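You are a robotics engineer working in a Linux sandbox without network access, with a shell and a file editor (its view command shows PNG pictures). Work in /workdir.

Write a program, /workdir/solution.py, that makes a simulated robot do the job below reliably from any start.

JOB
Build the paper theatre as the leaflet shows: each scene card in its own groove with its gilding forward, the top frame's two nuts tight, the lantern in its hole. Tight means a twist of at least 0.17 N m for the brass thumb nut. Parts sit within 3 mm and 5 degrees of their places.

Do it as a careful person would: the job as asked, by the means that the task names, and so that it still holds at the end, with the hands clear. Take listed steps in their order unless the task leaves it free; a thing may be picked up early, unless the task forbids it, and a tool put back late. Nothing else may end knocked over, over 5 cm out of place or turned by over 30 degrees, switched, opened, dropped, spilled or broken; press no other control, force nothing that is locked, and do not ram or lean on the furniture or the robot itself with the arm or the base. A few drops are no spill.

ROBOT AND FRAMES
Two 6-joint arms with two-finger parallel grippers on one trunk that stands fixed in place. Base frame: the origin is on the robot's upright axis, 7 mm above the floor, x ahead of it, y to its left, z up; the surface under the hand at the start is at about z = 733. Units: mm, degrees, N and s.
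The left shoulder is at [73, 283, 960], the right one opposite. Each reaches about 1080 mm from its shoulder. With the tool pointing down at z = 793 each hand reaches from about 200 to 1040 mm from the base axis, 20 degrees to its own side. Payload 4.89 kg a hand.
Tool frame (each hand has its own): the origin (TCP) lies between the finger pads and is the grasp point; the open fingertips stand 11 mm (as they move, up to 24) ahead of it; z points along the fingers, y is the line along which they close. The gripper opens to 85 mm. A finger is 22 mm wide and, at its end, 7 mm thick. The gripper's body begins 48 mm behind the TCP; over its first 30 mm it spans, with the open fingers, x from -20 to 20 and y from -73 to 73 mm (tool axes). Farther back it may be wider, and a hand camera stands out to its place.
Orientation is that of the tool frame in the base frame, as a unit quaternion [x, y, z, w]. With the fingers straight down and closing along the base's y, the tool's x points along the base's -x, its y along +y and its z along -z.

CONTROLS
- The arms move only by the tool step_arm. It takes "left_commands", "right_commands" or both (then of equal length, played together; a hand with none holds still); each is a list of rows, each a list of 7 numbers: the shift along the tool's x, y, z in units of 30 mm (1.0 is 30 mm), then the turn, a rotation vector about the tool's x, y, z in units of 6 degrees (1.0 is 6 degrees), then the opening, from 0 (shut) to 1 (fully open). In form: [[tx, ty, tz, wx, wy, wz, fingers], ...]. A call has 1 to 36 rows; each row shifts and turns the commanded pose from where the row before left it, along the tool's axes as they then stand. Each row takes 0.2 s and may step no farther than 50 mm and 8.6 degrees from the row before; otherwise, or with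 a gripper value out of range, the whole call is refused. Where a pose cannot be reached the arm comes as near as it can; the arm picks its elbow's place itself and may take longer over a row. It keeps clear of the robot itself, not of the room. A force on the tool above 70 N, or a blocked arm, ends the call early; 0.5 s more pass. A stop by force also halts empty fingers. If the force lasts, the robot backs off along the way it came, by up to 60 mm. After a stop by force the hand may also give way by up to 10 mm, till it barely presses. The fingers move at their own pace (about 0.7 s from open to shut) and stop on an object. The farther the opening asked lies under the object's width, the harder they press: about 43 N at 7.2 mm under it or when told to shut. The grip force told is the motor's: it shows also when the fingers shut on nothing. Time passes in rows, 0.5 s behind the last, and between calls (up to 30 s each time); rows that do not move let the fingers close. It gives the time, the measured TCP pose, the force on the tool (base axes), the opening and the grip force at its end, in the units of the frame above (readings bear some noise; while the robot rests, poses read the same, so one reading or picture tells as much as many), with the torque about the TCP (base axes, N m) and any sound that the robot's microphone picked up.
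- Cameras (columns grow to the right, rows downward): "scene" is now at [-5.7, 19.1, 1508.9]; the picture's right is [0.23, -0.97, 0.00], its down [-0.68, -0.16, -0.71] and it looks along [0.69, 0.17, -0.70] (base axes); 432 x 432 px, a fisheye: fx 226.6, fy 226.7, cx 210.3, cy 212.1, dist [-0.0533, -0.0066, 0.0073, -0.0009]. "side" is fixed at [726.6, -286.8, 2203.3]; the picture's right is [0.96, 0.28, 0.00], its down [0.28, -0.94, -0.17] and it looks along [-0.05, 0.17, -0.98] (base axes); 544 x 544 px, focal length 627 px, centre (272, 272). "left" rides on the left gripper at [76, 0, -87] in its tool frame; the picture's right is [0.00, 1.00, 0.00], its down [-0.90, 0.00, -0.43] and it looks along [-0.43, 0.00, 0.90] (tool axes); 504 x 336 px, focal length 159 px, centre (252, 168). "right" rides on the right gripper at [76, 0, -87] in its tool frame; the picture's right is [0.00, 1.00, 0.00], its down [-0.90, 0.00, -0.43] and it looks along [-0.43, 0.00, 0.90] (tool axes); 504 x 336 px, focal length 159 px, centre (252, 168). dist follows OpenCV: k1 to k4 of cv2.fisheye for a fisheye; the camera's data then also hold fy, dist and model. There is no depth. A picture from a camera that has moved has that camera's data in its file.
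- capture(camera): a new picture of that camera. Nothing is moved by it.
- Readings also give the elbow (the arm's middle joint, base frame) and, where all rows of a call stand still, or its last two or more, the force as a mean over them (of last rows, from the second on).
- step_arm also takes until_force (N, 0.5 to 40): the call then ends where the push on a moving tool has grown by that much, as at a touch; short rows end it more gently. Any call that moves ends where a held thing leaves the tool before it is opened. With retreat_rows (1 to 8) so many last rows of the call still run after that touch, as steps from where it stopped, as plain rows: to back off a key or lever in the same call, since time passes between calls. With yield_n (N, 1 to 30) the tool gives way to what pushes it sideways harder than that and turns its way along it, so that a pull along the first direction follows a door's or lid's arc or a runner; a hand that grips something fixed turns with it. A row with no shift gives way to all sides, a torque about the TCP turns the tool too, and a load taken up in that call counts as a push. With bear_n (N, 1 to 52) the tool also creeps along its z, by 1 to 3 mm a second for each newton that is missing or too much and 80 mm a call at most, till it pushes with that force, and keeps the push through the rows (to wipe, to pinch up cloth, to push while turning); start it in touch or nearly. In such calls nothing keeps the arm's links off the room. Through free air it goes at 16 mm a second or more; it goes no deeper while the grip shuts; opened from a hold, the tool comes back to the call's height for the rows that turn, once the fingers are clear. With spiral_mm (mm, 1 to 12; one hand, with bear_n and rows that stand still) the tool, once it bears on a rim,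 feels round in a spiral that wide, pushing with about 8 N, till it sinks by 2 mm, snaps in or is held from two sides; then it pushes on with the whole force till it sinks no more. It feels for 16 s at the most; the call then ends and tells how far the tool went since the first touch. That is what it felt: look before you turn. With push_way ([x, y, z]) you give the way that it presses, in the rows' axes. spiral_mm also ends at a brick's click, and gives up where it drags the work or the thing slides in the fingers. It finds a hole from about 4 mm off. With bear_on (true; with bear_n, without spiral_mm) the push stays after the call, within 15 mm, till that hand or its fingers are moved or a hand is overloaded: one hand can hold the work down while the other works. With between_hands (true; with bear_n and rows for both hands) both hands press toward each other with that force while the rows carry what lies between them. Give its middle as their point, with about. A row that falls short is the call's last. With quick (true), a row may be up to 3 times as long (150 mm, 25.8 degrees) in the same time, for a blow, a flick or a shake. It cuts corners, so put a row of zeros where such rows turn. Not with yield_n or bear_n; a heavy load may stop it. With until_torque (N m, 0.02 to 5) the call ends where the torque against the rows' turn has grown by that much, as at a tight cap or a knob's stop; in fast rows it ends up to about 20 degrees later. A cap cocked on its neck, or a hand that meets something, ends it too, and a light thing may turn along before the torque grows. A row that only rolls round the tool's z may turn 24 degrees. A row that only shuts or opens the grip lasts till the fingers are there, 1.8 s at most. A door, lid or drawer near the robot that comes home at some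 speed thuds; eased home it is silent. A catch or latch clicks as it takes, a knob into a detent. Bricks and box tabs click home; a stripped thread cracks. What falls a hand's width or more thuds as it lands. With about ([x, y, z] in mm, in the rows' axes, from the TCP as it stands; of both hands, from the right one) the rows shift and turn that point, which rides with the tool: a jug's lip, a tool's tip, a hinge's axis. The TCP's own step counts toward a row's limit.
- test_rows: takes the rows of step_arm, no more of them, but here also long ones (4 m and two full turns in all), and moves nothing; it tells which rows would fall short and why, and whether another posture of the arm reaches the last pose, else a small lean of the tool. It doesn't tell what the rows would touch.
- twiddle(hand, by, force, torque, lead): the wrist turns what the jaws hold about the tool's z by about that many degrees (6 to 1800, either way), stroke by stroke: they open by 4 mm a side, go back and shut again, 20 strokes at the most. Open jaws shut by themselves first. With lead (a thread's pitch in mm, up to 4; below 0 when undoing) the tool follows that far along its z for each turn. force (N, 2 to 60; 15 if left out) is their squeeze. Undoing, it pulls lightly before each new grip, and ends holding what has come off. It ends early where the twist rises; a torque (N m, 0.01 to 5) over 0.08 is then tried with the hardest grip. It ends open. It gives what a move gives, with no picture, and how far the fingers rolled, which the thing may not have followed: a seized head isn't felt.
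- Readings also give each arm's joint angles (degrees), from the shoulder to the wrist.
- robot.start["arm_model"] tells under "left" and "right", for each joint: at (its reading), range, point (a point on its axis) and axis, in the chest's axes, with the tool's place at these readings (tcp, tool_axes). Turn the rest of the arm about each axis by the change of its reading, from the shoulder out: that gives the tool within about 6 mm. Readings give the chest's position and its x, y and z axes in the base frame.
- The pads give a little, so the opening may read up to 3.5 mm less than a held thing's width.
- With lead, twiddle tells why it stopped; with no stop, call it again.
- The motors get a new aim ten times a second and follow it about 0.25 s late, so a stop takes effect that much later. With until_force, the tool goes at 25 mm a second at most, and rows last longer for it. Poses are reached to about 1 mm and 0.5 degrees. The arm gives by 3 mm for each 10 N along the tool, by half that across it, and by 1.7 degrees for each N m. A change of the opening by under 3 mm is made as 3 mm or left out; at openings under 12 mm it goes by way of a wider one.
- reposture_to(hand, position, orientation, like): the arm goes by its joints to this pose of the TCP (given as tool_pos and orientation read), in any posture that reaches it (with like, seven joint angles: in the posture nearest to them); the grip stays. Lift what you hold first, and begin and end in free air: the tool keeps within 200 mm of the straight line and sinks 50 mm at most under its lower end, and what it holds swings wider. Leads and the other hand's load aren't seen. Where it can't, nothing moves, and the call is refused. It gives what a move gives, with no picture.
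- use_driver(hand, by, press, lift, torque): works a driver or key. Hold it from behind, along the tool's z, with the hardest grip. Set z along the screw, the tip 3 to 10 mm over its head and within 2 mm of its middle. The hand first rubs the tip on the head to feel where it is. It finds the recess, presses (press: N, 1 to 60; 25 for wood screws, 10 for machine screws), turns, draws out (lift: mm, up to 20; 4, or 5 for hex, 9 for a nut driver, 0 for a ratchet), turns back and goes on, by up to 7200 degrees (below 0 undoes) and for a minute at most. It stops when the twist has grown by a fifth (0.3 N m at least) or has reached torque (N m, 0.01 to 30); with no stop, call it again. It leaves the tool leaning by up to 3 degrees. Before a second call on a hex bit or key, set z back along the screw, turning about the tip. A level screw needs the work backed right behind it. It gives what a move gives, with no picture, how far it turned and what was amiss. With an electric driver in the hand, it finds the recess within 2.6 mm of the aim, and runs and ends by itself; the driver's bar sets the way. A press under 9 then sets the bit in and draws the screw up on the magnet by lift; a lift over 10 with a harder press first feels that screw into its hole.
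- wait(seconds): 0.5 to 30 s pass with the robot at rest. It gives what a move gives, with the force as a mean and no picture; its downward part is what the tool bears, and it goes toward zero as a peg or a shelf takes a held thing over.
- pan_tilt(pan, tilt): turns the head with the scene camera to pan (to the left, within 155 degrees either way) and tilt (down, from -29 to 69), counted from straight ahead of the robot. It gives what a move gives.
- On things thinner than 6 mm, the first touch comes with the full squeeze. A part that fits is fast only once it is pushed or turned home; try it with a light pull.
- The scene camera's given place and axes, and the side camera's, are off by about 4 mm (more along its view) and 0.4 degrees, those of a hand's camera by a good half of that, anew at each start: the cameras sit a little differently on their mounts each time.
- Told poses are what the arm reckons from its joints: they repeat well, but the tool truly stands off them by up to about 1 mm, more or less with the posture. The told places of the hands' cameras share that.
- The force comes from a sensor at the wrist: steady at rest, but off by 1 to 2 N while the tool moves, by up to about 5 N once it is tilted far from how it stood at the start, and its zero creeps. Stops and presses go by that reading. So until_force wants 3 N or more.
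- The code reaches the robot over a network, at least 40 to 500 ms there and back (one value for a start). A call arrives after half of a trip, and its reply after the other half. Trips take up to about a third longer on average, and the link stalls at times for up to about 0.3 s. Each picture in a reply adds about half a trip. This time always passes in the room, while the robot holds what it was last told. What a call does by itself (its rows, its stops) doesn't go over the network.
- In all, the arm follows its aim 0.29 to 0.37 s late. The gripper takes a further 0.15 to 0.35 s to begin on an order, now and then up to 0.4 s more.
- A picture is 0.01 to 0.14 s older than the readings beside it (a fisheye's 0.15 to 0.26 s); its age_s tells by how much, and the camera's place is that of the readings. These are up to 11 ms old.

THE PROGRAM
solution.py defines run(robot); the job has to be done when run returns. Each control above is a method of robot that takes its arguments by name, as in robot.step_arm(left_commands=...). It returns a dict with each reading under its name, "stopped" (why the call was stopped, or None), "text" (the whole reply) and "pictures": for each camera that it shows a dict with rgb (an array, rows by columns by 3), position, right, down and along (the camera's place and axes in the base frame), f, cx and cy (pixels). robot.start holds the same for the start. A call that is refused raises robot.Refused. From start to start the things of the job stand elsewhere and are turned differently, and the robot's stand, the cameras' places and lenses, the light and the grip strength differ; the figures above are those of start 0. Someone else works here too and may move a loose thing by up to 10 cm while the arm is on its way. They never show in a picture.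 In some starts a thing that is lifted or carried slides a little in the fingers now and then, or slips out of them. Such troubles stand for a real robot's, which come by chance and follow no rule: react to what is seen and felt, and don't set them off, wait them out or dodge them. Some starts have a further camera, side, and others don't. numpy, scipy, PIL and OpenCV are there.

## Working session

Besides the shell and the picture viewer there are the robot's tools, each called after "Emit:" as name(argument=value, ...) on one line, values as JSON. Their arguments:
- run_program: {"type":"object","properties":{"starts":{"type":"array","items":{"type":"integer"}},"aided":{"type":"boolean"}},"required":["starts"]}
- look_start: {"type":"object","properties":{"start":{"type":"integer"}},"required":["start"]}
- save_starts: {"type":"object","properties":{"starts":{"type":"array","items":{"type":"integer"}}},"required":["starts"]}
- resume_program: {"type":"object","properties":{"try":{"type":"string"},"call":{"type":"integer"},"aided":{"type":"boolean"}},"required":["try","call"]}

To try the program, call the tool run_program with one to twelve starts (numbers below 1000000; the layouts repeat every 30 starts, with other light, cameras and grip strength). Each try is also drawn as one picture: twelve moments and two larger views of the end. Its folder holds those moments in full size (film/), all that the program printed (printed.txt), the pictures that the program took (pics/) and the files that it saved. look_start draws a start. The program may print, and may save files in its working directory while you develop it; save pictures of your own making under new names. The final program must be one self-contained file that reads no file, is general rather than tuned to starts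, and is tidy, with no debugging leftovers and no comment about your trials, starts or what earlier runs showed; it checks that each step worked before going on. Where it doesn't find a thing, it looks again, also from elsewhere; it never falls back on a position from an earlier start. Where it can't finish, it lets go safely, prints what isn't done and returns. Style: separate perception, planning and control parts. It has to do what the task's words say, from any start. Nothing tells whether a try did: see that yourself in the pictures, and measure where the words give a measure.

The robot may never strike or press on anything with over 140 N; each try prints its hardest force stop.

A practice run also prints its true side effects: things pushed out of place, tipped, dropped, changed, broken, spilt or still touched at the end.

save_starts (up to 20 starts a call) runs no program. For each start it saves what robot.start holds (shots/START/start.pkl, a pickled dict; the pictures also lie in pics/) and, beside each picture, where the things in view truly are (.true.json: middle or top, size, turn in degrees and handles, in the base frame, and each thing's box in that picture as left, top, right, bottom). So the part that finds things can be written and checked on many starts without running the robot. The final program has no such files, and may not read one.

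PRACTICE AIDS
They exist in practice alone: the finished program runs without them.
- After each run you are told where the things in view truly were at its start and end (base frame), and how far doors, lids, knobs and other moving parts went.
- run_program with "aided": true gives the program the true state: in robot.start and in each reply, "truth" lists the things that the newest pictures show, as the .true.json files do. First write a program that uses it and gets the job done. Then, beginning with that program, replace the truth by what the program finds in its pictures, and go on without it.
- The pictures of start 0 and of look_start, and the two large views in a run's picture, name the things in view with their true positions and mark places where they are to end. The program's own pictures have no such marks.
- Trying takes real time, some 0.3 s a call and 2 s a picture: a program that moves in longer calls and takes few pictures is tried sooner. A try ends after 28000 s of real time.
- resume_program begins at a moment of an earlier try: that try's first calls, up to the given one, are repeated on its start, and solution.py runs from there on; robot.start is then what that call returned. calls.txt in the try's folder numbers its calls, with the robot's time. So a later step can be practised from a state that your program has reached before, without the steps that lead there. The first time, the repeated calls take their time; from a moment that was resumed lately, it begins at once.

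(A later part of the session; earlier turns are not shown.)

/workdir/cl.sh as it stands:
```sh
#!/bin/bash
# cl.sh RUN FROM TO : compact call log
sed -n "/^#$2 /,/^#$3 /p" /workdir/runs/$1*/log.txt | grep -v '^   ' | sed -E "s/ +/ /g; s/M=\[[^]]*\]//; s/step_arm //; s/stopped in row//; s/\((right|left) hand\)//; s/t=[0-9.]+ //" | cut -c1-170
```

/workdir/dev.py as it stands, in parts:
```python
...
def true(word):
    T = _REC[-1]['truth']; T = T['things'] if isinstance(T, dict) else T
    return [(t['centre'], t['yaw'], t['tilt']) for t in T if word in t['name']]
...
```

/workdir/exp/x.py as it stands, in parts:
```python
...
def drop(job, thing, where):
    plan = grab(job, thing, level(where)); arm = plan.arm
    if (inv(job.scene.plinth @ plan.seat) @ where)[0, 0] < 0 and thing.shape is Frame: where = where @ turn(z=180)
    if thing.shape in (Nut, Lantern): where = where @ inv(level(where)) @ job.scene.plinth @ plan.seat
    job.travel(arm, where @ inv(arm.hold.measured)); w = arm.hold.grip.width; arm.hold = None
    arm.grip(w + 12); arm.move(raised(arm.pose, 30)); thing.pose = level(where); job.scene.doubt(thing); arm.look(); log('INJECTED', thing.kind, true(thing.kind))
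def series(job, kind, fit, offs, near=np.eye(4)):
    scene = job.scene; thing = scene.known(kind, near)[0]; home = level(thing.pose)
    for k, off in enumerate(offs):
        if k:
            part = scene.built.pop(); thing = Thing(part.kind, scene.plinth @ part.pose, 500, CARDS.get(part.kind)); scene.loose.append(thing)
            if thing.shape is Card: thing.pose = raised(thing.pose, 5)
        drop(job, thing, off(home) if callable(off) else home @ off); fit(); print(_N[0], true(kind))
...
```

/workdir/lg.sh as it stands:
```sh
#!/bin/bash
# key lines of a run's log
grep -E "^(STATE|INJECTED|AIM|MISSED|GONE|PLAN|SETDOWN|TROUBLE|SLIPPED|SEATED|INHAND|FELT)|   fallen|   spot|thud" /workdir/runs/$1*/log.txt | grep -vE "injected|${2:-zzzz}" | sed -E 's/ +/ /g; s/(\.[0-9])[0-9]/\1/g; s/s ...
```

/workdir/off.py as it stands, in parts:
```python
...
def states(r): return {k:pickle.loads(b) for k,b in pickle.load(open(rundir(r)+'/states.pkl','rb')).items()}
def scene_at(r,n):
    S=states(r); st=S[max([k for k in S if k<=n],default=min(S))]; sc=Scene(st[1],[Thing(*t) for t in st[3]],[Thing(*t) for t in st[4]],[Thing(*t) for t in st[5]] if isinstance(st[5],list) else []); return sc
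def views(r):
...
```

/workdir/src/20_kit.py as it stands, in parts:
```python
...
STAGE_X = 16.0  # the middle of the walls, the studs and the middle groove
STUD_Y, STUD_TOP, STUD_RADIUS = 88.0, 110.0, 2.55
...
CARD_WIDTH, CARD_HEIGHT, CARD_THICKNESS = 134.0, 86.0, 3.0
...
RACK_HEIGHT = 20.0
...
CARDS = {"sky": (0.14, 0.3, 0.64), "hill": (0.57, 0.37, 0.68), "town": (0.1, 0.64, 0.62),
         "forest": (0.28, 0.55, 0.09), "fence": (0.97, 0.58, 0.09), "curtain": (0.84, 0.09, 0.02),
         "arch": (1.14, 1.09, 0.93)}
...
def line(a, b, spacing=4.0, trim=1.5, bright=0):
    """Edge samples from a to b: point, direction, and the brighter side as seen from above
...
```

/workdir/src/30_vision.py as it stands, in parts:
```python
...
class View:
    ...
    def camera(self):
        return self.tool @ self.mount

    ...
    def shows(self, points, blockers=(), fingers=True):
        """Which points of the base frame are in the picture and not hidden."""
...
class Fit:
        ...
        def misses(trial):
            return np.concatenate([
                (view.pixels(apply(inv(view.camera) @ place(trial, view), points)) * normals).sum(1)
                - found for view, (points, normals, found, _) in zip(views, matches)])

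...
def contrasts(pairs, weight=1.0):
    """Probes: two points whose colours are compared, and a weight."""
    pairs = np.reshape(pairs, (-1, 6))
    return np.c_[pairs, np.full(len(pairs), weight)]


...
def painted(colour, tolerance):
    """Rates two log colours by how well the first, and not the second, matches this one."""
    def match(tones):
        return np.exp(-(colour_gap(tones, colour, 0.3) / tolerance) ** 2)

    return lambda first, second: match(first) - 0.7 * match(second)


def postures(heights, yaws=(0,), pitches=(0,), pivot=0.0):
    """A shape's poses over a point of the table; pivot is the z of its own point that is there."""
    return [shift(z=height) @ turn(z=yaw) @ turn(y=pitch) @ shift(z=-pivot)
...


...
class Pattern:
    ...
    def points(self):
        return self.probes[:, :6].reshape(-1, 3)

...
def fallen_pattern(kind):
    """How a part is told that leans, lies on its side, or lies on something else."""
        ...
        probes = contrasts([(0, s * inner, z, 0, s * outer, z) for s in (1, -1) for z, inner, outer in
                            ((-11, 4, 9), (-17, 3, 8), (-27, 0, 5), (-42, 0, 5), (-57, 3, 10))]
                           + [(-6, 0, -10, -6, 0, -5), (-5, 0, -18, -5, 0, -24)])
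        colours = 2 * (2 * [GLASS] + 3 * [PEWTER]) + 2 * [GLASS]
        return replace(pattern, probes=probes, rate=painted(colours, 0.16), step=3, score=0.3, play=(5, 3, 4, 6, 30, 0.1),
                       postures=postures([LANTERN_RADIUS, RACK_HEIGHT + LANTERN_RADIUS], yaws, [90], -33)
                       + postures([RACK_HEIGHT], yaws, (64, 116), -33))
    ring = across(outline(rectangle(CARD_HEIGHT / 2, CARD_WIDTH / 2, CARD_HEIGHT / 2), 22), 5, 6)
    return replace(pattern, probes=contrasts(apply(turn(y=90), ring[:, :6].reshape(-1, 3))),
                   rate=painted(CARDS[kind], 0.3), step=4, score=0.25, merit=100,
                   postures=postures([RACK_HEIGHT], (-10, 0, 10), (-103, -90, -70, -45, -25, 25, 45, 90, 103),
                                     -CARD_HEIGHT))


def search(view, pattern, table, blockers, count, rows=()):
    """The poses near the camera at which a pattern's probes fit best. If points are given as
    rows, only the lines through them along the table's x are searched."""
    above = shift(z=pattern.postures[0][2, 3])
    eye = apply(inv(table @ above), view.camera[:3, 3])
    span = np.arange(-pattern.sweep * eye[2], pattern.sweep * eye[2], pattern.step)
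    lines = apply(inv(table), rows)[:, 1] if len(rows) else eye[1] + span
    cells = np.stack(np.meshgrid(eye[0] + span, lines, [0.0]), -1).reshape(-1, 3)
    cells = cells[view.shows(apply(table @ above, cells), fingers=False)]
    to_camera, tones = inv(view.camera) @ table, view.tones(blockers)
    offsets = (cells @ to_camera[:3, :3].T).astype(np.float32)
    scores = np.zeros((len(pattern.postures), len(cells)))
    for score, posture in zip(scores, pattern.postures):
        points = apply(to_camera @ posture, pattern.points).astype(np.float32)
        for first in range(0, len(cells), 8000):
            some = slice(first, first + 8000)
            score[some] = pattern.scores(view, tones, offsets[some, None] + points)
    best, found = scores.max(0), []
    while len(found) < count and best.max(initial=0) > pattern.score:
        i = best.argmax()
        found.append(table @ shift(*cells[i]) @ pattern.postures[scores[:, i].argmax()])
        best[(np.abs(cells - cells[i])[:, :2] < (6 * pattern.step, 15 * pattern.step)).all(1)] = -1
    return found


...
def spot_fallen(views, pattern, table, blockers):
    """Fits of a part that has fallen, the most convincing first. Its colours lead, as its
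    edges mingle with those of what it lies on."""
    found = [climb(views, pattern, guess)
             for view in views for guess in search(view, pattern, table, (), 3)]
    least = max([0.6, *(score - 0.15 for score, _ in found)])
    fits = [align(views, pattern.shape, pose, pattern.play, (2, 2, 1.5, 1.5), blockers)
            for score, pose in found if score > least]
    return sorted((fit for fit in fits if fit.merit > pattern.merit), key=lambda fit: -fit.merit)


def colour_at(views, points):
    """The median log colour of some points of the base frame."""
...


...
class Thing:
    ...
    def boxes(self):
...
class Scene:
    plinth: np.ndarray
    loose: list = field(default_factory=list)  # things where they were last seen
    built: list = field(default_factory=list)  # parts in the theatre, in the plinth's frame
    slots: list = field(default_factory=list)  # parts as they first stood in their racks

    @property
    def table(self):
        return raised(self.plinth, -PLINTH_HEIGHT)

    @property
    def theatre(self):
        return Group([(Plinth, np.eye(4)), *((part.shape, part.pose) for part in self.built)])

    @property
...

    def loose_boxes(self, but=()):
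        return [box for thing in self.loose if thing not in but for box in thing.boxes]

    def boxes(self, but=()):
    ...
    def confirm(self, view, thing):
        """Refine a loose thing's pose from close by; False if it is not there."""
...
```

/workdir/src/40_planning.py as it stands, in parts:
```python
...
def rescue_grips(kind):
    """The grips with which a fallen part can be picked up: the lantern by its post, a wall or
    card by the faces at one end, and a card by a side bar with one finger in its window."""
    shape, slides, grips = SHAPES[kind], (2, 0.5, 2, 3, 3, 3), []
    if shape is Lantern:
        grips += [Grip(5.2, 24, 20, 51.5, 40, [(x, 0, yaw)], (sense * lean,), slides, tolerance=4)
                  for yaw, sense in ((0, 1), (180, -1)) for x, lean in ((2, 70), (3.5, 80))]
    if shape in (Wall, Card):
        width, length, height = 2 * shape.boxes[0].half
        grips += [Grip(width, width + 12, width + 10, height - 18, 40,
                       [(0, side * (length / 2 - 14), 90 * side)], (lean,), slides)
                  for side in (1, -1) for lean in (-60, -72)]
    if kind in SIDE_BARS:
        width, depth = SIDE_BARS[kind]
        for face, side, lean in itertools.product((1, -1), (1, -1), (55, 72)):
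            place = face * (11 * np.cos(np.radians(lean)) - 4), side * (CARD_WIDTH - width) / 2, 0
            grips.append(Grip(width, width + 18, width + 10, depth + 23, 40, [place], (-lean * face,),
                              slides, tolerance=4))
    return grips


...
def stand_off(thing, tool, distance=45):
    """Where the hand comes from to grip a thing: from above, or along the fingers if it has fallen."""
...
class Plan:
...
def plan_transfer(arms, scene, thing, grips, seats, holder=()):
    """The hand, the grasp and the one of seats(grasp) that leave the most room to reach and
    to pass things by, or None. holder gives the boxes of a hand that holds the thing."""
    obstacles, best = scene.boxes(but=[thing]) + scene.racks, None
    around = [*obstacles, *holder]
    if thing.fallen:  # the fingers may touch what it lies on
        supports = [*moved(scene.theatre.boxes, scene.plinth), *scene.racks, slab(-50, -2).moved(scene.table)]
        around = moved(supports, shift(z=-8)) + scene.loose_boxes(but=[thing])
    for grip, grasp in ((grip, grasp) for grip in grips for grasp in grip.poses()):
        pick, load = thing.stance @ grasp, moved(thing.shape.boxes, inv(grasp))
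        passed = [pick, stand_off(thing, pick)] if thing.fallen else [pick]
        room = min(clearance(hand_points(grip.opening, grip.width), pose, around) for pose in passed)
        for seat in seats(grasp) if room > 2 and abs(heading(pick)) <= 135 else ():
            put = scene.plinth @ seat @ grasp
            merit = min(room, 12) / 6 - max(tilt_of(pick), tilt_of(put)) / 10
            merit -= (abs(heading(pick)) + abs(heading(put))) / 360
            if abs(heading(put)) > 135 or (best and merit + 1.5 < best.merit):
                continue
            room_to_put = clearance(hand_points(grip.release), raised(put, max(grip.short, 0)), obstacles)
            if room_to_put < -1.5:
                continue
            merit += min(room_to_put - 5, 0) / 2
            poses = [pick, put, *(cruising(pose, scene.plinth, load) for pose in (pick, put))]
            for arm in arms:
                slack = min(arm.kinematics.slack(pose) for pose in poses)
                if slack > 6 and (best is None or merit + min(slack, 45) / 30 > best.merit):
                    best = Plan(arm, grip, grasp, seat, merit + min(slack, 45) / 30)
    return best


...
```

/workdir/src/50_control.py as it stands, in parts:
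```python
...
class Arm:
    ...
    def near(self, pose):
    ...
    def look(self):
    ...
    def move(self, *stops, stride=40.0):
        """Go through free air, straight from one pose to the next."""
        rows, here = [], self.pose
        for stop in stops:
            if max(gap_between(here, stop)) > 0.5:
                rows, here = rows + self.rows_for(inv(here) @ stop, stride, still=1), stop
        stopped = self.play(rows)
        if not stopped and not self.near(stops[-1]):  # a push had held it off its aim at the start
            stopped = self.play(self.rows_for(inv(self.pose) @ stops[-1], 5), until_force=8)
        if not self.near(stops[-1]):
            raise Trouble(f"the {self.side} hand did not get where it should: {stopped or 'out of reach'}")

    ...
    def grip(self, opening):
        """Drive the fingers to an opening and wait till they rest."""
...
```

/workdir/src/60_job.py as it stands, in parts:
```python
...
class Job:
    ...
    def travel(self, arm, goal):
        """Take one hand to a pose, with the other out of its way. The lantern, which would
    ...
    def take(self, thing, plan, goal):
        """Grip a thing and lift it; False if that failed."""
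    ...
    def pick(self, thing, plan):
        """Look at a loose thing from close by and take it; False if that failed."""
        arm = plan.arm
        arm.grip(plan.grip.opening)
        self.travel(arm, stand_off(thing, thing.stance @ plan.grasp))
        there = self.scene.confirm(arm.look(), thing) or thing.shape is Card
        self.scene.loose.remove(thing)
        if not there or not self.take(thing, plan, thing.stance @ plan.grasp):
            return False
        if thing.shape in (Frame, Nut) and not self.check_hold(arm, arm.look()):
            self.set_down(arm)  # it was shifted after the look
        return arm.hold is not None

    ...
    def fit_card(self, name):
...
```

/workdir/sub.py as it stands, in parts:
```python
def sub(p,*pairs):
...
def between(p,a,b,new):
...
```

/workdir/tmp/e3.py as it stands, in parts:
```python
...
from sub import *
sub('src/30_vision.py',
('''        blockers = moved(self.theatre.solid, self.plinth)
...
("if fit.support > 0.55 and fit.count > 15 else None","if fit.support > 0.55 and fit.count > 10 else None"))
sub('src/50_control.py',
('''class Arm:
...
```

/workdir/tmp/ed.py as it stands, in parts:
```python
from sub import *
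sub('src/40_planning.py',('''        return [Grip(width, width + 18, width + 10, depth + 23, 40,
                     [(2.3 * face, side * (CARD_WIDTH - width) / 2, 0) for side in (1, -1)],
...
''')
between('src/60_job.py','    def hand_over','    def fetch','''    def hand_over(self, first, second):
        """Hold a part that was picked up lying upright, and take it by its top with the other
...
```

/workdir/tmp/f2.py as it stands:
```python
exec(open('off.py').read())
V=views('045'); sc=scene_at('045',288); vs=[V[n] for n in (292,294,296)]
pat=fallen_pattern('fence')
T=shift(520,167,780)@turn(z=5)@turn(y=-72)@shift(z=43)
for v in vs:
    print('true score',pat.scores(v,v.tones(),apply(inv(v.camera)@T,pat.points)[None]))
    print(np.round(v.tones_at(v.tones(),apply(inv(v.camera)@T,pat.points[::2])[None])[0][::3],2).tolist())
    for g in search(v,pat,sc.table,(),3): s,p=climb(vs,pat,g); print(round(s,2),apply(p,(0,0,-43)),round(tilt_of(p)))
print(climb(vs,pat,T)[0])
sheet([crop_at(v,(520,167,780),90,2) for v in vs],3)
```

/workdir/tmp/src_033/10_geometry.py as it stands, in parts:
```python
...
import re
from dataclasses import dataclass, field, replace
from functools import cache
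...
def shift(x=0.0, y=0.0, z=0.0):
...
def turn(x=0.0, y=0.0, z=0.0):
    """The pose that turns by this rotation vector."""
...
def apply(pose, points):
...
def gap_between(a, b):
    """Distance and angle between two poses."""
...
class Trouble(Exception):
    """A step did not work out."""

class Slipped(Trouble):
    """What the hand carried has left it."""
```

View /workdir/tmp/a.png

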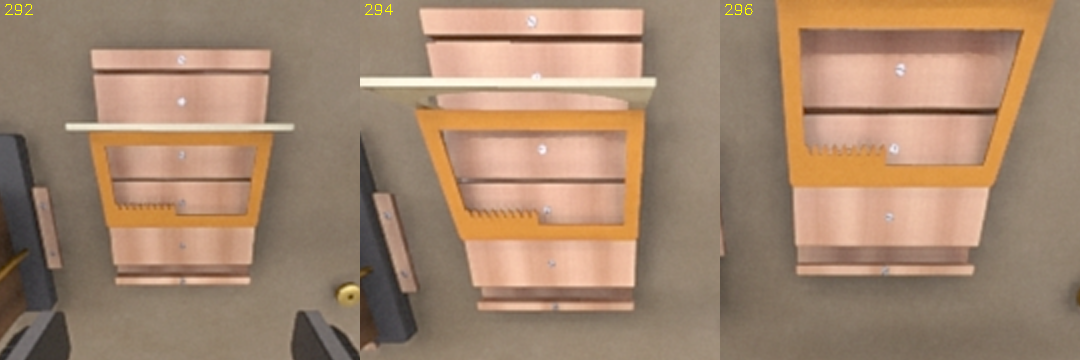

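```bash
cd /workdir && cat > tmp/f3.py <<'E'
exec(open('off.py').read())
R={k:[] for k in CARDS}
for s in (33,34,35,36,37,38,39,40):
    V=views(f'033_start{s}'); S=states(f'033_start{s}'); n0=min(S); sc=scene_at(f'033_start{s}',n0)
    for t in sc.loose:
        if t.kind in CARDS:
            pts=apply(t.pose,np.vstack([line((0,-60,-7),(0,60,-7),6)[:,:3],line((0,-62,-10),(0,-62,-60),6)[:,:3],line((0,62,-10),(0,62,-60),6)[:,:3]]))
            for v in V.values():
                if v.n>n0 or v.n<8: continue
                e=apply(inv(t.pose),v.camera[:3,3])
                if abs(e[0])<0.4*e[2]: continue
                ok=v.shows(pts,sc.boxes(but=[t]))
                if ok.sum()>10: R[t.kind].append(colour_at([v],pts[ok]))
for k in R:
    if R[k]:
        c=np.median(R[k],0); e=np.array(CARDS[k]); d=c-c.mean(); de=e-e.mean(); print(k,len(R[k]),c,d,de,round(d@de/(de@de),2))
V=views('043'); T=shift(571,-295,768)@turn(z=5)@turn(y=90)@shift(z=43); c=colour_at([V[228],V[230]],apply(T,fallen_pattern('forest').points[::2])); print(c,c-c.mean())
E
./py tmp/f3.py
```

```text
sky 8 [-0.52 -0.24  0.19] [-0.33 -0.05  0.38] [-0.22 -0.06  0.28] 1.4
hill 7 [ 0.13 -0.16  0.24] [ 0.06 -0.23  0.17] [ 0.03 -0.17  0.14] 1.3
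forest 10 [-0.29  0.02 -0.58] [-0.    0.3  -0.29] [-0.03  0.24 -0.22] 1.28
fence 20 [ 0.6   0.1  -0.63] [ 0.58  0.08 -0.66] [ 0.42  0.03 -0.46] 1.41
arch 14 [0.54 0.41 0.18] [ 0.16  0.03 -0.19] [ 0.09  0.04 -0.12] 1.63
[0.17 0.54 0.03] [-0.08  0.29 -0.21]
```

```bash
cd /workdir && cat > tmp/e.py <<'E'
from sub import *
sub('src/30_vision.py',('''    return replace(pattern, probes=contrasts(apply(turn(y=90)''','''    face = 1.4 * np.array(CARDS[kind]) - 0.4 * np.mean(CARDS[kind])  # richer than the thin top
    return replace(pattern, probes=contrasts(apply(turn(y=90)'''),('painted(CARDS[kind], 0.3)','painted(face, 0.33)'))
E
PYTHONPATH=. python3 tmp/e.py; sed -i '/tolist/d' tmp/f2.py; ./py tmp/f2.py; ./py tmp/f1.py 043:172,174,176:forest 042:174,176,178:forest 045:292,294,296:fence 2>&1 | tail; python3 mkres.py 044_start36 288 exp/x.py
```

```text
true score [0.76]
0.79 [524.72 163.98 780.19] 72
0.78 [524.49 164.01 779.17] 74
0.61 [520.5  168.12 793.04] 61
true score [0.76]
0.79 [524.73 163.93 780.01] 72
0.78 [523.8  169.83 779.52] 74
0.38 [509.07 165.58 794.96] 39
true score [0.54]
0.79 [524.13 169.83 780.63] 72
0.78 [524.45 164.07 779.41] 74
0.34 [551.33 172.44 812.07] 15
0.7893241892258326
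043 forest 3.3s 0.74@1.4 0.74@1.2 0.74@1.3 0.74@1.2 0.74@1.6 0.74@1.0 0.41@27.4 0.38@45.9 0.34@26.1 (array([ 0.29, -0.65, -1.19]), 93, 90)
     merit 432 sup 0.94 [ 0.02 -0.94  0.22] 92 90
     merit 432 sup 0.94 [ 0.02 -0.94  0.21] 92 90
042 forest 3.5s 0.62@2.6 0.62@2.8 0.61@2.0 0.61@2.2 0.31@45.8 0.30@24.9 0.25@12.9 0.22@13.2 0.21@72.7 (array([-0.2 , -1.27,  2.3 ]), 31, 29)
     merit 458 sup 0.97 [ 1.32 -0.16 -0.15] 31 29
     merit 456 sup 0.97 [ 1.32 -0.13 -0.15] 31 29
045 fence 3.5s 0.79@5.0 0.79@5.6 0.79@5.6 0.78@5.4 0.78@5.5 0.78@4.8 0.61@13.1 0.38@18.6 0.34@45.2 (array([4.13, 2.83, 0.63]), 72, 72)
     merit 164 sup 0.75 [ 2.56 -0.22 -0.85] 110 72
     merit 146 sup 0.71 [ 3.18 -0.17 -1.39] 111 72
/workdir/runs/044_start36 ('fit_card', 'fence')
```

Emit:
resume_program(try="044_start36", call=288, aided=true)

```text
start 36: the program ran to its end; ended at 1004 s after 187 calls; force stops 0; side effects: none; picture: runs/046_start36/film.png
truly, at the start (base frame, mm): grooved wall middle [607.0, 175.0, 801.0], turned -175.0 degrees; grooved wall middle [608.0, -297.0, 801.0], turned -175.0 degrees; sky scene card middle [559.0, -301.0, 796.0], turned -85.0 degrees; hill scene card middle [519.0, 167.0, 796.0], turned -85.0 degrees; town scene card middle [440.0, 160.0, 796.0], turned -85.0 degrees; forest scene card middle [520.0, -305.0, 796.0], turned -85.0 degrees; fence scene card middle [558.0, 170.0, 796.0], turned -85.0 degrees; curtain scene card middle [482.0, -308.0, 796.0], turned -85.0 degrees; arch scene card middle [478.0, 163.0, 796.0], turned -85.0 degrees; top frame middle [722.0, -293.0, 752.0], turned -76.0 degrees; toy street lantern middle [561.0, -422.0, 787.0], turned -85.0 degrees; brass thumb nut middle [625.0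, 350.0, 755.0], turned -24.0 degrees; brass thumb nut middle [756.0, -9.0, 755.0], turned -42.0 degrees; theatre plinth middle [590.0, -63.0, 812.0], turned -85.0 degrees; leaflet middle [923.0, -11.0, 881.0], turned -78.0 degrees; fibre paste jar lid middle [953.0, 491.0, 810.0], turned -81.0 degrees
truly, at the end (base frame, mm): grooved wall middle [600.0, 8.0, 806.0], turned -85.0 degrees; grooved wall middle [612.0, -130.0, 806.0], turned 95.0 degrees; sky scene card middle [653.0, -58.0, 809.0], turned -85.0 degrees; hill scene card middle [637.0, -59.0, 809.0], turned -85.0 degrees; town scene card middle [622.0, -60.0, 809.0], turned -85.0 degrees; forest scene card middle [606.0, -60.0, 809.0], turned -85.0 degrees; fence scene card middle [590.0, -64.0, 809.0], turned -85.0 degrees; curtain scene card middle [574.0, -63.0, 809.0], turned -85.0 degrees; arch scene card middle [422.0, 163.0, 767.0], turned -85.0 degrees; top frame middle [722.0, -293.0, 752.0], turned -76.0 degrees; toy street lantern middle [561.0, -422.0, 787.0], turned -85.0 degrees; brass thumb nut middle [625.0, 350.0, 755.0], turned -24.0 degrees; brass thumb nut middle [756.0, -9.0, 755.0], turned -42.0 degrees; soft gel jar lid middle [1061.0, -524.0, 810.0], turned -76.0 degrees; soft gel jar middle [1061.0, -524.0, 781.0], turned -76.0 degrees
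[([590.0, -62.0, 909.0], -85.0, 0)]
382 [([575.0, -64.0, 909.0], -85.0, 1)]
FAILED Trouble('the part was not found')
```

```bash
cd /workdir && ./lg.sh 046 'spot|PLAN' | uniq | cut -c1-140
```

```text
STATE 288 ('fit_card', 'fence')
 fallen Card [292, 294, 296] [521.2 166.8 780.3 ] tilt 72 250; [521.3 166.9 780.0] tilt 72 247; [521.6 166.6 780.7] tilt 71 232;
AIM fence fallen [ 0.6 -0.0 0.2] 72 72 fence scene card
INHAND Card 306 [-0.6 0.3 -0.0] TRUE card off [-0.0 -0.2 0.1] tilt 0 est [ 0.3 -0.2 0.0]
AIM fence [0. 0.0 0.4] 0 0 fence scene card
INHAND Card 317 [-0.1 -0.4 -0.1] TRUE card off [-1.2 -0.2 0.9] tilt 0 est [-0.4 0.0 -1.3 ]
FELT -0.5
AIM curtain [-0.6 -0.4 0.1] 1 1 curtain scene card
INJECTED curtain [([478.0, -305.0, 796.0], -85.0, 4)]
STATE 347 ('fit_card', 'curtain')
 fallen Card [351, 353, 355]
AIM curtain [ 0.1 0.0 -0.3] 4 4 curtain scene card
INHAND Card 365 [-0.3 -0.6 -0.1] TRUE card off [-0.2 0.7 -0.9] tilt 0 est [-0.6 0.2 -1.9]
FELT -0.2
AIM arch [3.0 0.2 0.2] 3 4 arch scene card
INJECTED arch [([422.0, 163.0, 767.0], -85.0, 114)]
STATE 394 ('fit_card', 'arch')
 fallen Card [398, 400, 402]
 fallen Card [405, 407, 409]
 fallen Card [412, 414, 416]
 fallen Card [419, 421, 423]
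 fallen Card [427, 429, 431]
 fallen Card [435, 437, 439]
 fallen Card [443, 445, 447]
 fallen Card [450, 452, 454]
 fallen Card [457, 459, 461]
 fallen Card [464, 466, 468]
 fallen Card [471, 473, 475]
TROUBLE ('the part was not found',) ['g:1972', 'fit_card:1797', 'fit:1774', 'locate:1538']
TROUBLE Trouble('the part was not found') ['run:2046', 'run:1901', 'resumed:1898', 'series:1894', '<lambda>:1898', 'g:1972', 'fit_card:1797'
```

```bash
cd /workdir && cat > tmp/e.py <<'E'
from sub import *
between('src/30_vision.py','''                   postures=postures([RACK_HEIGHT], (-10, 0, 10)''','\n\ndef search','''                   postures=postures([RACK_HEIGHT], yaws, (-90, -70, -45, -25, 25, 45, 90, 103), -CARD_HEIGHT)
                   + postures([RACK_HEIGHT - 3], yaws, (-110, 110), -CARD_HEIGHT / 2))
''')
sub('src/30_vision.py',('''  # richer than the thin top
''','''  # richer than the thin top
    yaws = (-10, 0, 10)
'''))
E
PYTHONPATH=. python3 tmp/e.py; ./py tmp/f1.py 046:398,400,402:arch 046:405,407,409:arch 2>&1 | tail; sed -i "s/'045'/'046'/g; s/288/394/; s/292,294,296/398,400,402/; s/fence/arch/; s/520,167,780/422,163,767/g; s/-72/-114/" tmp/f2.py; ./py tmp/f2.py | grep true
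```

```text
046 arch 3.2s 0.52@7.4 0.52@7.2 0.52@7.3 0.52@8.5 0.52@8.6 0.52@8.5 0.52@8.6 0.44@49.3 0.37@76.0 (array([ 3.39, -2.72,  6.05]), 110, 114)
046 arch 3.0s 0.55@3.7 0.55@3.7 0.55@3.8 0.55@3.7 0.55@3.8 0.55@3.9 0.55@3.8 0.55@3.9 0.47@5.0 (array([ 3.3 , -1.24, -0.97]), 108, 114)
true score [0.56]
true score [0.51]
true score [0.44]
```

View /workdir/tmp/a.png

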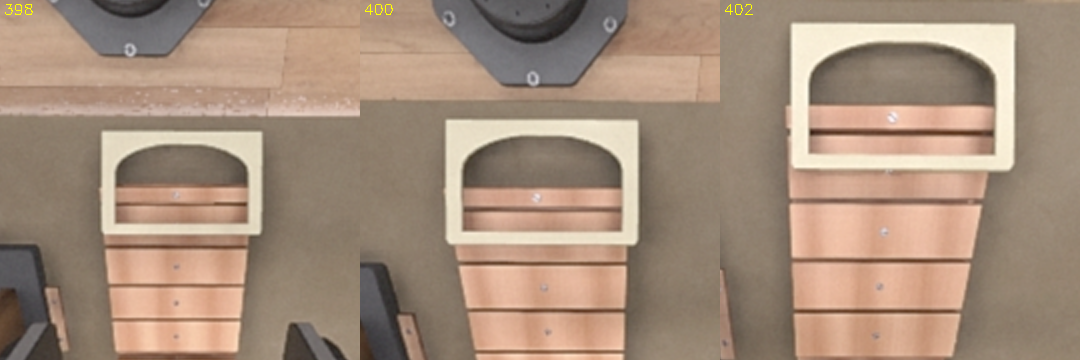

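```bash
cd /workdir && cat > tmp/e.py <<'E'
from sub import *
sub('src/30_vision.py',('least = max([0.6, *','least = max([min(0.6, 2 * pattern.score), *'),('step=4, score=0.25, merit=100','step=4, score=0.22, merit=100'))
sub('src/40_planning.py',('(55, 72))','(55, 72, 89))'))
E
PYTHONPATH=. python3 tmp/e.py; cat exp/lib.py > exp/x.py && cat >> exp/x.py <<'E'
def resumed(job):
    job.fit_card('arch'); print(true('arch'))
    P=job.scene.plinth
    series(job, 'frame', job.fit_frame, (shift(0, 0, 60) @ turn(y=5), lambda h: shift(-45, 0, 50) @ h, lambda h: P @ shift(STAGE_X + 12, -10, STUD_TOP + 25), lambda h: P @ shift(STAGE_X + 60, -90, STUD_TOP + 35) @ turn(z=10)))
E
python3 mkres.py 046_start36 394 exp/x.py
```

```text
/workdir/runs/046_start36 ('fit_card', 'arch')
```

Emit:
resume_program(try="046_start36", call=394, aided=true)

```text
start 36: the program ran to its end; ended at 884 s after 12 calls; force stops 0; side effects: none; picture: runs/047_start36/film.png
truly, at the start (base frame, mm): grooved wall middle [607.0, 175.0, 801.0], turned -175.0 degrees; grooved wall middle [608.0, -297.0, 801.0], turned -175.0 degrees; sky scene card middle [559.0, -301.0, 796.0], turned -85.0 degrees; hill scene card middle [519.0, 167.0, 796.0], turned -85.0 degrees; town scene card middle [440.0, 160.0, 796.0], turned -85.0 degrees; forest scene card middle [520.0, -305.0, 796.0], turned -85.0 degrees; fence scene card middle [558.0, 170.0, 796.0], turned -85.0 degrees; curtain scene card middle [482.0, -308.0, 796.0], turned -85.0 degrees; arch scene card middle [478.0, 163.0, 796.0], turned -85.0 degrees; top frame middle [722.0, -293.0, 752.0], turned -76.0 degrees; toy street lantern middle [561.0, -422.0, 787.0], turned -85.0 degrees; brass thumb nut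 middle [625.0, 350.0, 755.0], turned -24.0 degrees; brass thumb nut middle [756.0, -9.0, 755.0], turned -42.0 degrees; theatre plinth middle [590.0, -63.0, 812.0], turned -85.0 degrees; leaflet middle [923.0, -11.0, 881.0], turned -78.0 degrees; fibre paste jar lid middle [953.0, 491.0, 810.0], turned -81.0 degrees
truly, at the end (base frame, mm): grooved wall middle [600.0, 8.0, 806.0], turned -85.0 degrees; grooved wall middle [612.0, -130.0, 806.0], turned 95.0 degrees; sky scene card middle [653.0, -58.0, 809.0], turned -85.0 degrees; hill scene card middle [637.0, -59.0, 809.0], turned -85.0 degrees; town scene card middle [622.0, -60.0, 809.0], turned -85.0 degrees; forest scene card middle [606.0, -60.0, 809.0], turned -85.0 degrees; fence scene card middle [590.0, -64.0, 809.0], turned -85.0 degrees; curtain scene card middle [574.0, -63.0, 809.0], turned -85.0 degrees; arch scene card middle [422.0, 163.0, 767.0], turned -85.0 degrees; top frame middle [722.0, -293.0, 752.0], turned -76.0 degrees; toy street lantern middle [561.0, -422.0, 787.0], turned -85.0 degrees; brass thumb nut middle [625.0, 350.0, 755.0], turned -24.0 degrees; brass thumb nut middle [756.0, -9.0, 755.0], turned -42.0 degrees; theatre plinth middle [590.0, -63.0, 812.0], turned -85.0 degrees
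FAILED Trouble('the right hand did not get where it should: out of reach')
```

```bash
cd /workdir && ./lg.sh 047 'spot|PLAN' | uniq | cut -c1-140
```

```text
STATE 394 ('fit_card', 'arch')
 fallen Card [398, 400, 402] [422.5 162.8 767.4] tilt 66 434; [422.5 162.8 767.5] tilt 66 428; [422.4 162.8 767.6] tilt 66 426;
TROUBLE ('the right hand did not get where it should: out of reach',) ['fetch:1662', 'pick:1579', 'travel:1450', 'move:1361']
TROUBLE Trouble('the right hand did not get where it should: out of reach') ['run:2047', 'run:1902', 'resumed:1897', 'g:1973', 'fit_card:179
```

```bash
cd /workdir && ./cl.sh 047 401 410 | grep -v NONE | cut -c1-400; grep '^#406' runs/047_start36/log.txt | cut -c150-700
```

```text
#401 left n=6 p=[550.3 124.6 916.4] w=85.0 F=[ 1.4 -0.1 0.5]  G=0.1 
PLAN arch-FALLEN [-186.74 240.09 -15.89 -0.06 -113.8 -0.2 ] right grasp [ 22.5 61.5 -47.85] pick 4.96 put -120.1 lean 55.0 -3.86
PLAN arch [ -94. 71.74 250. -0. -0. -120.1 ] left grasp [ -0. -15. 12.51] pick -25.0 put 90.02 lean 0.0 0.12
PLAN arch-FALLEN [-186.74 240.09 -15.89 -0.06 -113.8 -0.2 ] right grasp [ 22.84 61.5 -52.92] pick 4.96 put -120.1 lean 72.0 -5.61
PLAN arch [ -94. 71.74 250. -0. -0. -120.1 ] left grasp [ -0. -15. 12.51] pick -25.0 put 90.02 lean 0.0 0.12
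PLAN arch-FALLEN [-186.74 240.09 -15.89 -0.06 -113.8 -0.2 ] right grasp [ 22.5 -61.5 -47.85] pick 4.96 put -120.1 lean 55.0 -4.16
PLAN arch-FALLEN [-186.74 240.09 -15.89 -0.06 -113.8 -0.2 ] right grasp [ 22.84 -61.5 -52.92] pick 4.96 put -120.1 lean 72.0 -5.96
PLAN arch [ -94. 71.74 250. -0. -0. -120.1 ] left grasp [ -0. -15. 12.51] pick -25.0 put 90.02 lean 0.0 -0.46
PLAN arch-FALLEN [-186.74 240.09 -15.89 -0.06 -113.8 -0.2 ] left grasp [ 22.5 61.5 -47.85] pick 4.96 put 109.9 lean 55.0 -4.74
PLAN arch-FALLEN [-186.74 240.09 -15.89 -0.06 -113.8 -0.2 ] left grasp [ 22.84 61.5 -52.92] pick 4.96 put 109.9 lean 72.0 -6.09
PLAN arch [-94. 71.74 250. 0. 0. 109.9 ] right grasp [-0. 15. 12.51] pick 25.0 put -89.98 lean 0.0 -0.43
PLAN arch-FALLEN [-186.74 240.09 -15.89 -0.06 -113.8 -0.2 ] left grasp [ 22.5 -61.5 -47.85] pick 4.96 put 109.9 lean 55.0 -4.18
PLAN arch [-94. 71.74 250. 0. 0. 109.9 ] right grasp [-0. 15. 12.51] pick 25.0 put -89.98 lean 0.0 0.15
PLAN arch-FALLEN [-186.74 240.09 -15.89 -0.06 -113.8 -0.2 ] left grasp [ 22.84 -61.5 -52.92] pick 4.96 put 109.9 lean 72.0 -5.66
PLAN arch [-94. 71.74 250. 0. 0. 109.9 ] right grasp [-0. 15. 12.51] pick 25.0 put -89.98 lean 0.0 0.15
#403 right n=5 p=[ 431.9 -519.5 1065.8] w=28.9 F=[-0.2 -1. 0.9]  G=0.0 
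#404 left n=14 p=[ 431.9 520.6 1065.9] w=85.0 F=[ 0.8 -0.7 0. ]  G=0.0 
#405 right n=26 p=[373.5 205.4 916.7] w=28.9 F=[2.7 1.7 0. ]  G=0.0 right hand out of reach, approached as far as the arm can: row 21 (row 21: the arm would meet the othe
#406 right n=21 {'until_force': 8} p=[373.8 205.3 917.1] w=28.9 F=[ 2.4 1.6 -0.2]  G=0.2 right hand out of reach, approached as far as the arm can: row 1 (row 1: the arm 
TROUBLE ('the right hand did not get where it should: out of reach',) ['fetch:1662', 'pick:1579', 'travel:1450', 'move:1361']
TROUBLE Trouble('the right hand did not get where it should: out of reach') ['run:2047', 'run:1902', 'resumed:1897', 'g:1973', 'fit_card:1798', 'fit:1777', 'fetch:1662', 
cpu 6.43
ach, approached as far as the arm can: row 1 (row 1: the arm would meet the other arm; short by 4.0 mm and 0.0 degrees)
```

```bash
cd /workdir && cat > tmp/e.py <<'E'
from sub import *
sub('src/40_planning.py',('''                if slack > 6 and (best is None or merit + min(slack, 45) / 30 > best.merit):
                    best = Plan(arm, grip, grasp, seat, merit + min(slack, 45) / 30)
''','''                crossing = max(0, -arm.sign * pick[1, 3] / 100 - 1)
                total = merit + min(slack, 45) / 30 - crossing - 2 * scene.times_missed(arm.side, pick)
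                if slack > 6 and (best is None or total > best.merit):
                    best = Plan(arm, grip, grasp, seat, total)
'''))
sub('src/30_vision.py',('''  # parts as they first stood in their racks
''','''  # parts as they first stood in their racks
    misses: list = field(default_factory=list)  # grips that failed, as (hand, pose of the tool)
'''),('''    def loose_boxes(self''','''    def times_missed(self, hand, tool):
        return sum(side == hand and max(gap_between(pose, tool)) < 5 for side, pose in self.misses)

    def loose_boxes(self'''))
sub('src/10_geometry.py',('''class Slipped(''','''class FellShort(Trouble):
    """A hand did not get where it should."""


class Slipped('''))
sub('src/50_control.py',('''raise Trouble(f"the {self.side} hand did not get where it should: {stopped or 'out of reach'}")''','''raise FellShort(f"the {self.side} hand fell short: {stopped or 'out of reach'}")'''))
between('src/60_job.py','''        arm = plan.arm
        arm.grip(plan.grip.opening)
        self.travel(arm, stand_off(thing, thing.stance''','        if thing.shape in (Frame, Nut) and not','''        arm, scene = plan.arm, self.scene
        arm.grip(plan.grip.opening)
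        with suppress(FellShort):
            self.travel(arm, stand_off(thing, thing.stance @ plan.grasp))
        there = arm.near(stand_off(thing, thing.stance @ plan.grasp)) and (
            scene.confirm(arm.look(), thing) or thing.shape is Card)
        scene.loose.remove(thing)
        if not there or not self.take(thing, plan, thing.stance @ plan.grasp):
            scene.misses.append((arm.side, thing.stance @ plan.grasp))
            return False
''')
sub('src/10_geometry.py',('from dataclasses','from contextlib import suppress\nfrom dataclasses'))
E
PYTHONPATH=. python3 tmp/e.py; python3 mkres.py 046_start36 394 exp/x.py
```

```text
/workdir/runs/046_start36 ('fit_card', 'arch')
```

Emit:
resume_program(try="046_start36", call=394, aided=true)

```text
start 36: the program ran to its end; ended at 1163 s after 141 calls; force stops 1, the hardest at 70 N; side effects: none; picture: runs/048_start36/film.png
truly, at the start (base frame, mm): grooved wall middle [607.0, 175.0, 801.0], turned -175.0 degrees; grooved wall middle [608.0, -297.0, 801.0], turned -175.0 degrees; sky scene card middle [559.0, -301.0, 796.0], turned -85.0 degrees; hill scene card middle [519.0, 167.0, 796.0], turned -85.0 degrees; town scene card middle [440.0, 160.0, 796.0], turned -85.0 degrees; forest scene card middle [520.0, -305.0, 796.0], turned -85.0 degrees; fence scene card middle [558.0, 170.0, 796.0], turned -85.0 degrees; curtain scene card middle [482.0, -308.0, 796.0], turned -85.0 degrees; arch scene card middle [478.0, 163.0, 796.0], turned -85.0 degrees; top frame middle [722.0, -293.0, 752.0], turned -76.0 degrees; toy street lantern middle [561.0, -422.0, 787.0], turned -85.0 degrees; brass thumb nut middle [625.0, 350.0, 755.0], turned -24.0 degrees; brass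 thumb nut middle [756.0, -9.0, 755.0], turned -42.0 degrees; theatre plinth middle [590.0, -63.0, 812.0], turned -85.0 degrees; leaflet middle [923.0, -11.0, 881.0], turned -78.0 degrees; fibre paste jar lid middle [953.0, 491.0, 810.0], turned -81.0 degrees
truly, at the end (base frame, mm): grooved wall middle [600.0, 8.0, 806.0], turned -85.0 degrees; grooved wall middle [612.0, -130.0, 806.0], turned 95.0 degrees; sky scene card middle [654.0, -58.0, 809.0], turned -85.0 degrees; hill scene card middle [638.0, -59.0, 809.0], turned -85.0 degrees; town scene card middle [622.0, -60.0, 809.0], turned -85.0 degrees; forest scene card middle [606.0, -60.0, 809.0], turned -85.0 degrees; fence scene card middle [590.0, -64.0, 809.0], turned -85.0 degrees; curtain scene card middle [574.0, -63.0, 809.0], turned -85.0 degrees; arch scene card middle [558.0, -67.0, 809.0], turned -85.0 degrees; top frame middle [606.0, -61.0, 858.0], turned 95.0 degrees; toy street lantern middle [561.0, -422.0, 787.0], turned -85.0 degrees; brass thumb nut middle [625.0, 350.0, 755.0], turned -24.0 degrees; brass thumb nut middle [756.0, -9.0, 755.0], turned -42.0 degrees; theatre plinth middle [590.0, -63.0, 812.0], turned -85.0 degrees; leaflet middle [923.0, -11.0, 881.0], turned -78.0 degrees
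[([558.0, -65.0, 910.0], -85.0, 180)]
FAILED TypeError("_ft2() got an unexpected keyword argument 'wiggle'")
```

```bash
cd /workdir && ./lg.sh 048 'spot|PLAN' | uniq | cut -c1-140
```

```text
STATE 394 ('fit_card', 'arch')
 fallen Card [398, 400, 402] [422.6 162.7 767.6] tilt 66 428; [422.6 162.7 767.6] tilt 66 422; [422.5 162.6 767.8 ] tilt 66 394;
AIM arch fallen [ 0.0 -0.2 0.3] 114 114 arch scene card
MISSED arch
 fallen Card [415, 417, 419] [422.2 163.0 768.1 ] tilt 65 440; [422.2 163.0 768.1 ] tilt 65 440; [422.2 163. 767.9] tilt 65 402;
AIM arch fallen [-0.4 -0.3 0.1] 65 114 arch scene card
MISSED arch
 fallen Card [430, 432, 434] [422.4 162.8 768.1] tilt 65 464; [422.4 162.8 768.1] tilt 65 460; [422.4 162.8 768.1] tilt 65 458;
SLIPPED ('the right hand fell short: out of reach',) ['fetch:1676', 'pick:1591', 'travel:1461', 'move:1372']
 fallen Card [442, 444, 446] [422.3 163.0 768.6] tilt 66 400; [422.3 163.0 768.6] tilt 66 400; [422.3 163.0 768.6] tilt 66 400;
AIM arch fallen [-0.7 -0.0 0.9] 66 114 arch scene card
INHAND Card 462 [-0. -0.3 -2.6] TRUE card off [ 1.5 0.2 -0.3] tilt 177 est [ 1.9 0.7 -0.6]
AIM arch [-0.4 0.0 -0.2] 3 177 arch scene card
INHAND Card 472 [-0.2 0.3 -0.1] TRUE card off [0.5 0.0 0.4] tilt 180 est [ 0.1 0.2 -1.1]
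FELT -0.6
AIM frame [ 0.2 -0.3 0.5] 0 0 top frame
INHAND Frame 498 [ 0.2 -0.0 -0.1] TRUE frame off [ 0.4 -0.1 0.7] tilt 0 est [ 0.3 -0.3 0.6]
INJECTED frame [([723.0, -293.0, 752.0], -76.0, 0)]
STATE 502 ('fit_frame',)
 fallen Frame [505, 507, 509] [ 722.9 -293.0 752.3] tilt 1 580; [ 722.9 -293.0 752.3] tilt 1 580; [ 722.9 -293.0 752.3] tilt 1 578;
AIM frame [-0.2 -0.0 0.2] 0 0 top frame
INHAND Frame 519 [ 0.6 0.0 -0.0] TRUE frame off [ 0.4 -0.7 -0.4] tilt 0 est [-0.1 -0.3 1.0]
INHAND Frame 521 [ 0.5 0.0 -0.0] TRUE frame off [-0.4 -0.7 -0.2] tilt 1 est [-0.1 -0.0 0.7]
INHAND Frame 523 [ 0.3 -0.0 -0.0] TRUE frame off [-0.2 -0.9 0.2] tilt 1 est [-0.1 -0.1 0.5]
TROUBLE TypeError("_ft2() got an unexpected keyword argument 'wiggle'") ['run:2061', 'run:1916', 'resumed:1913', 'series:1909', 'g:1987', 'f
```

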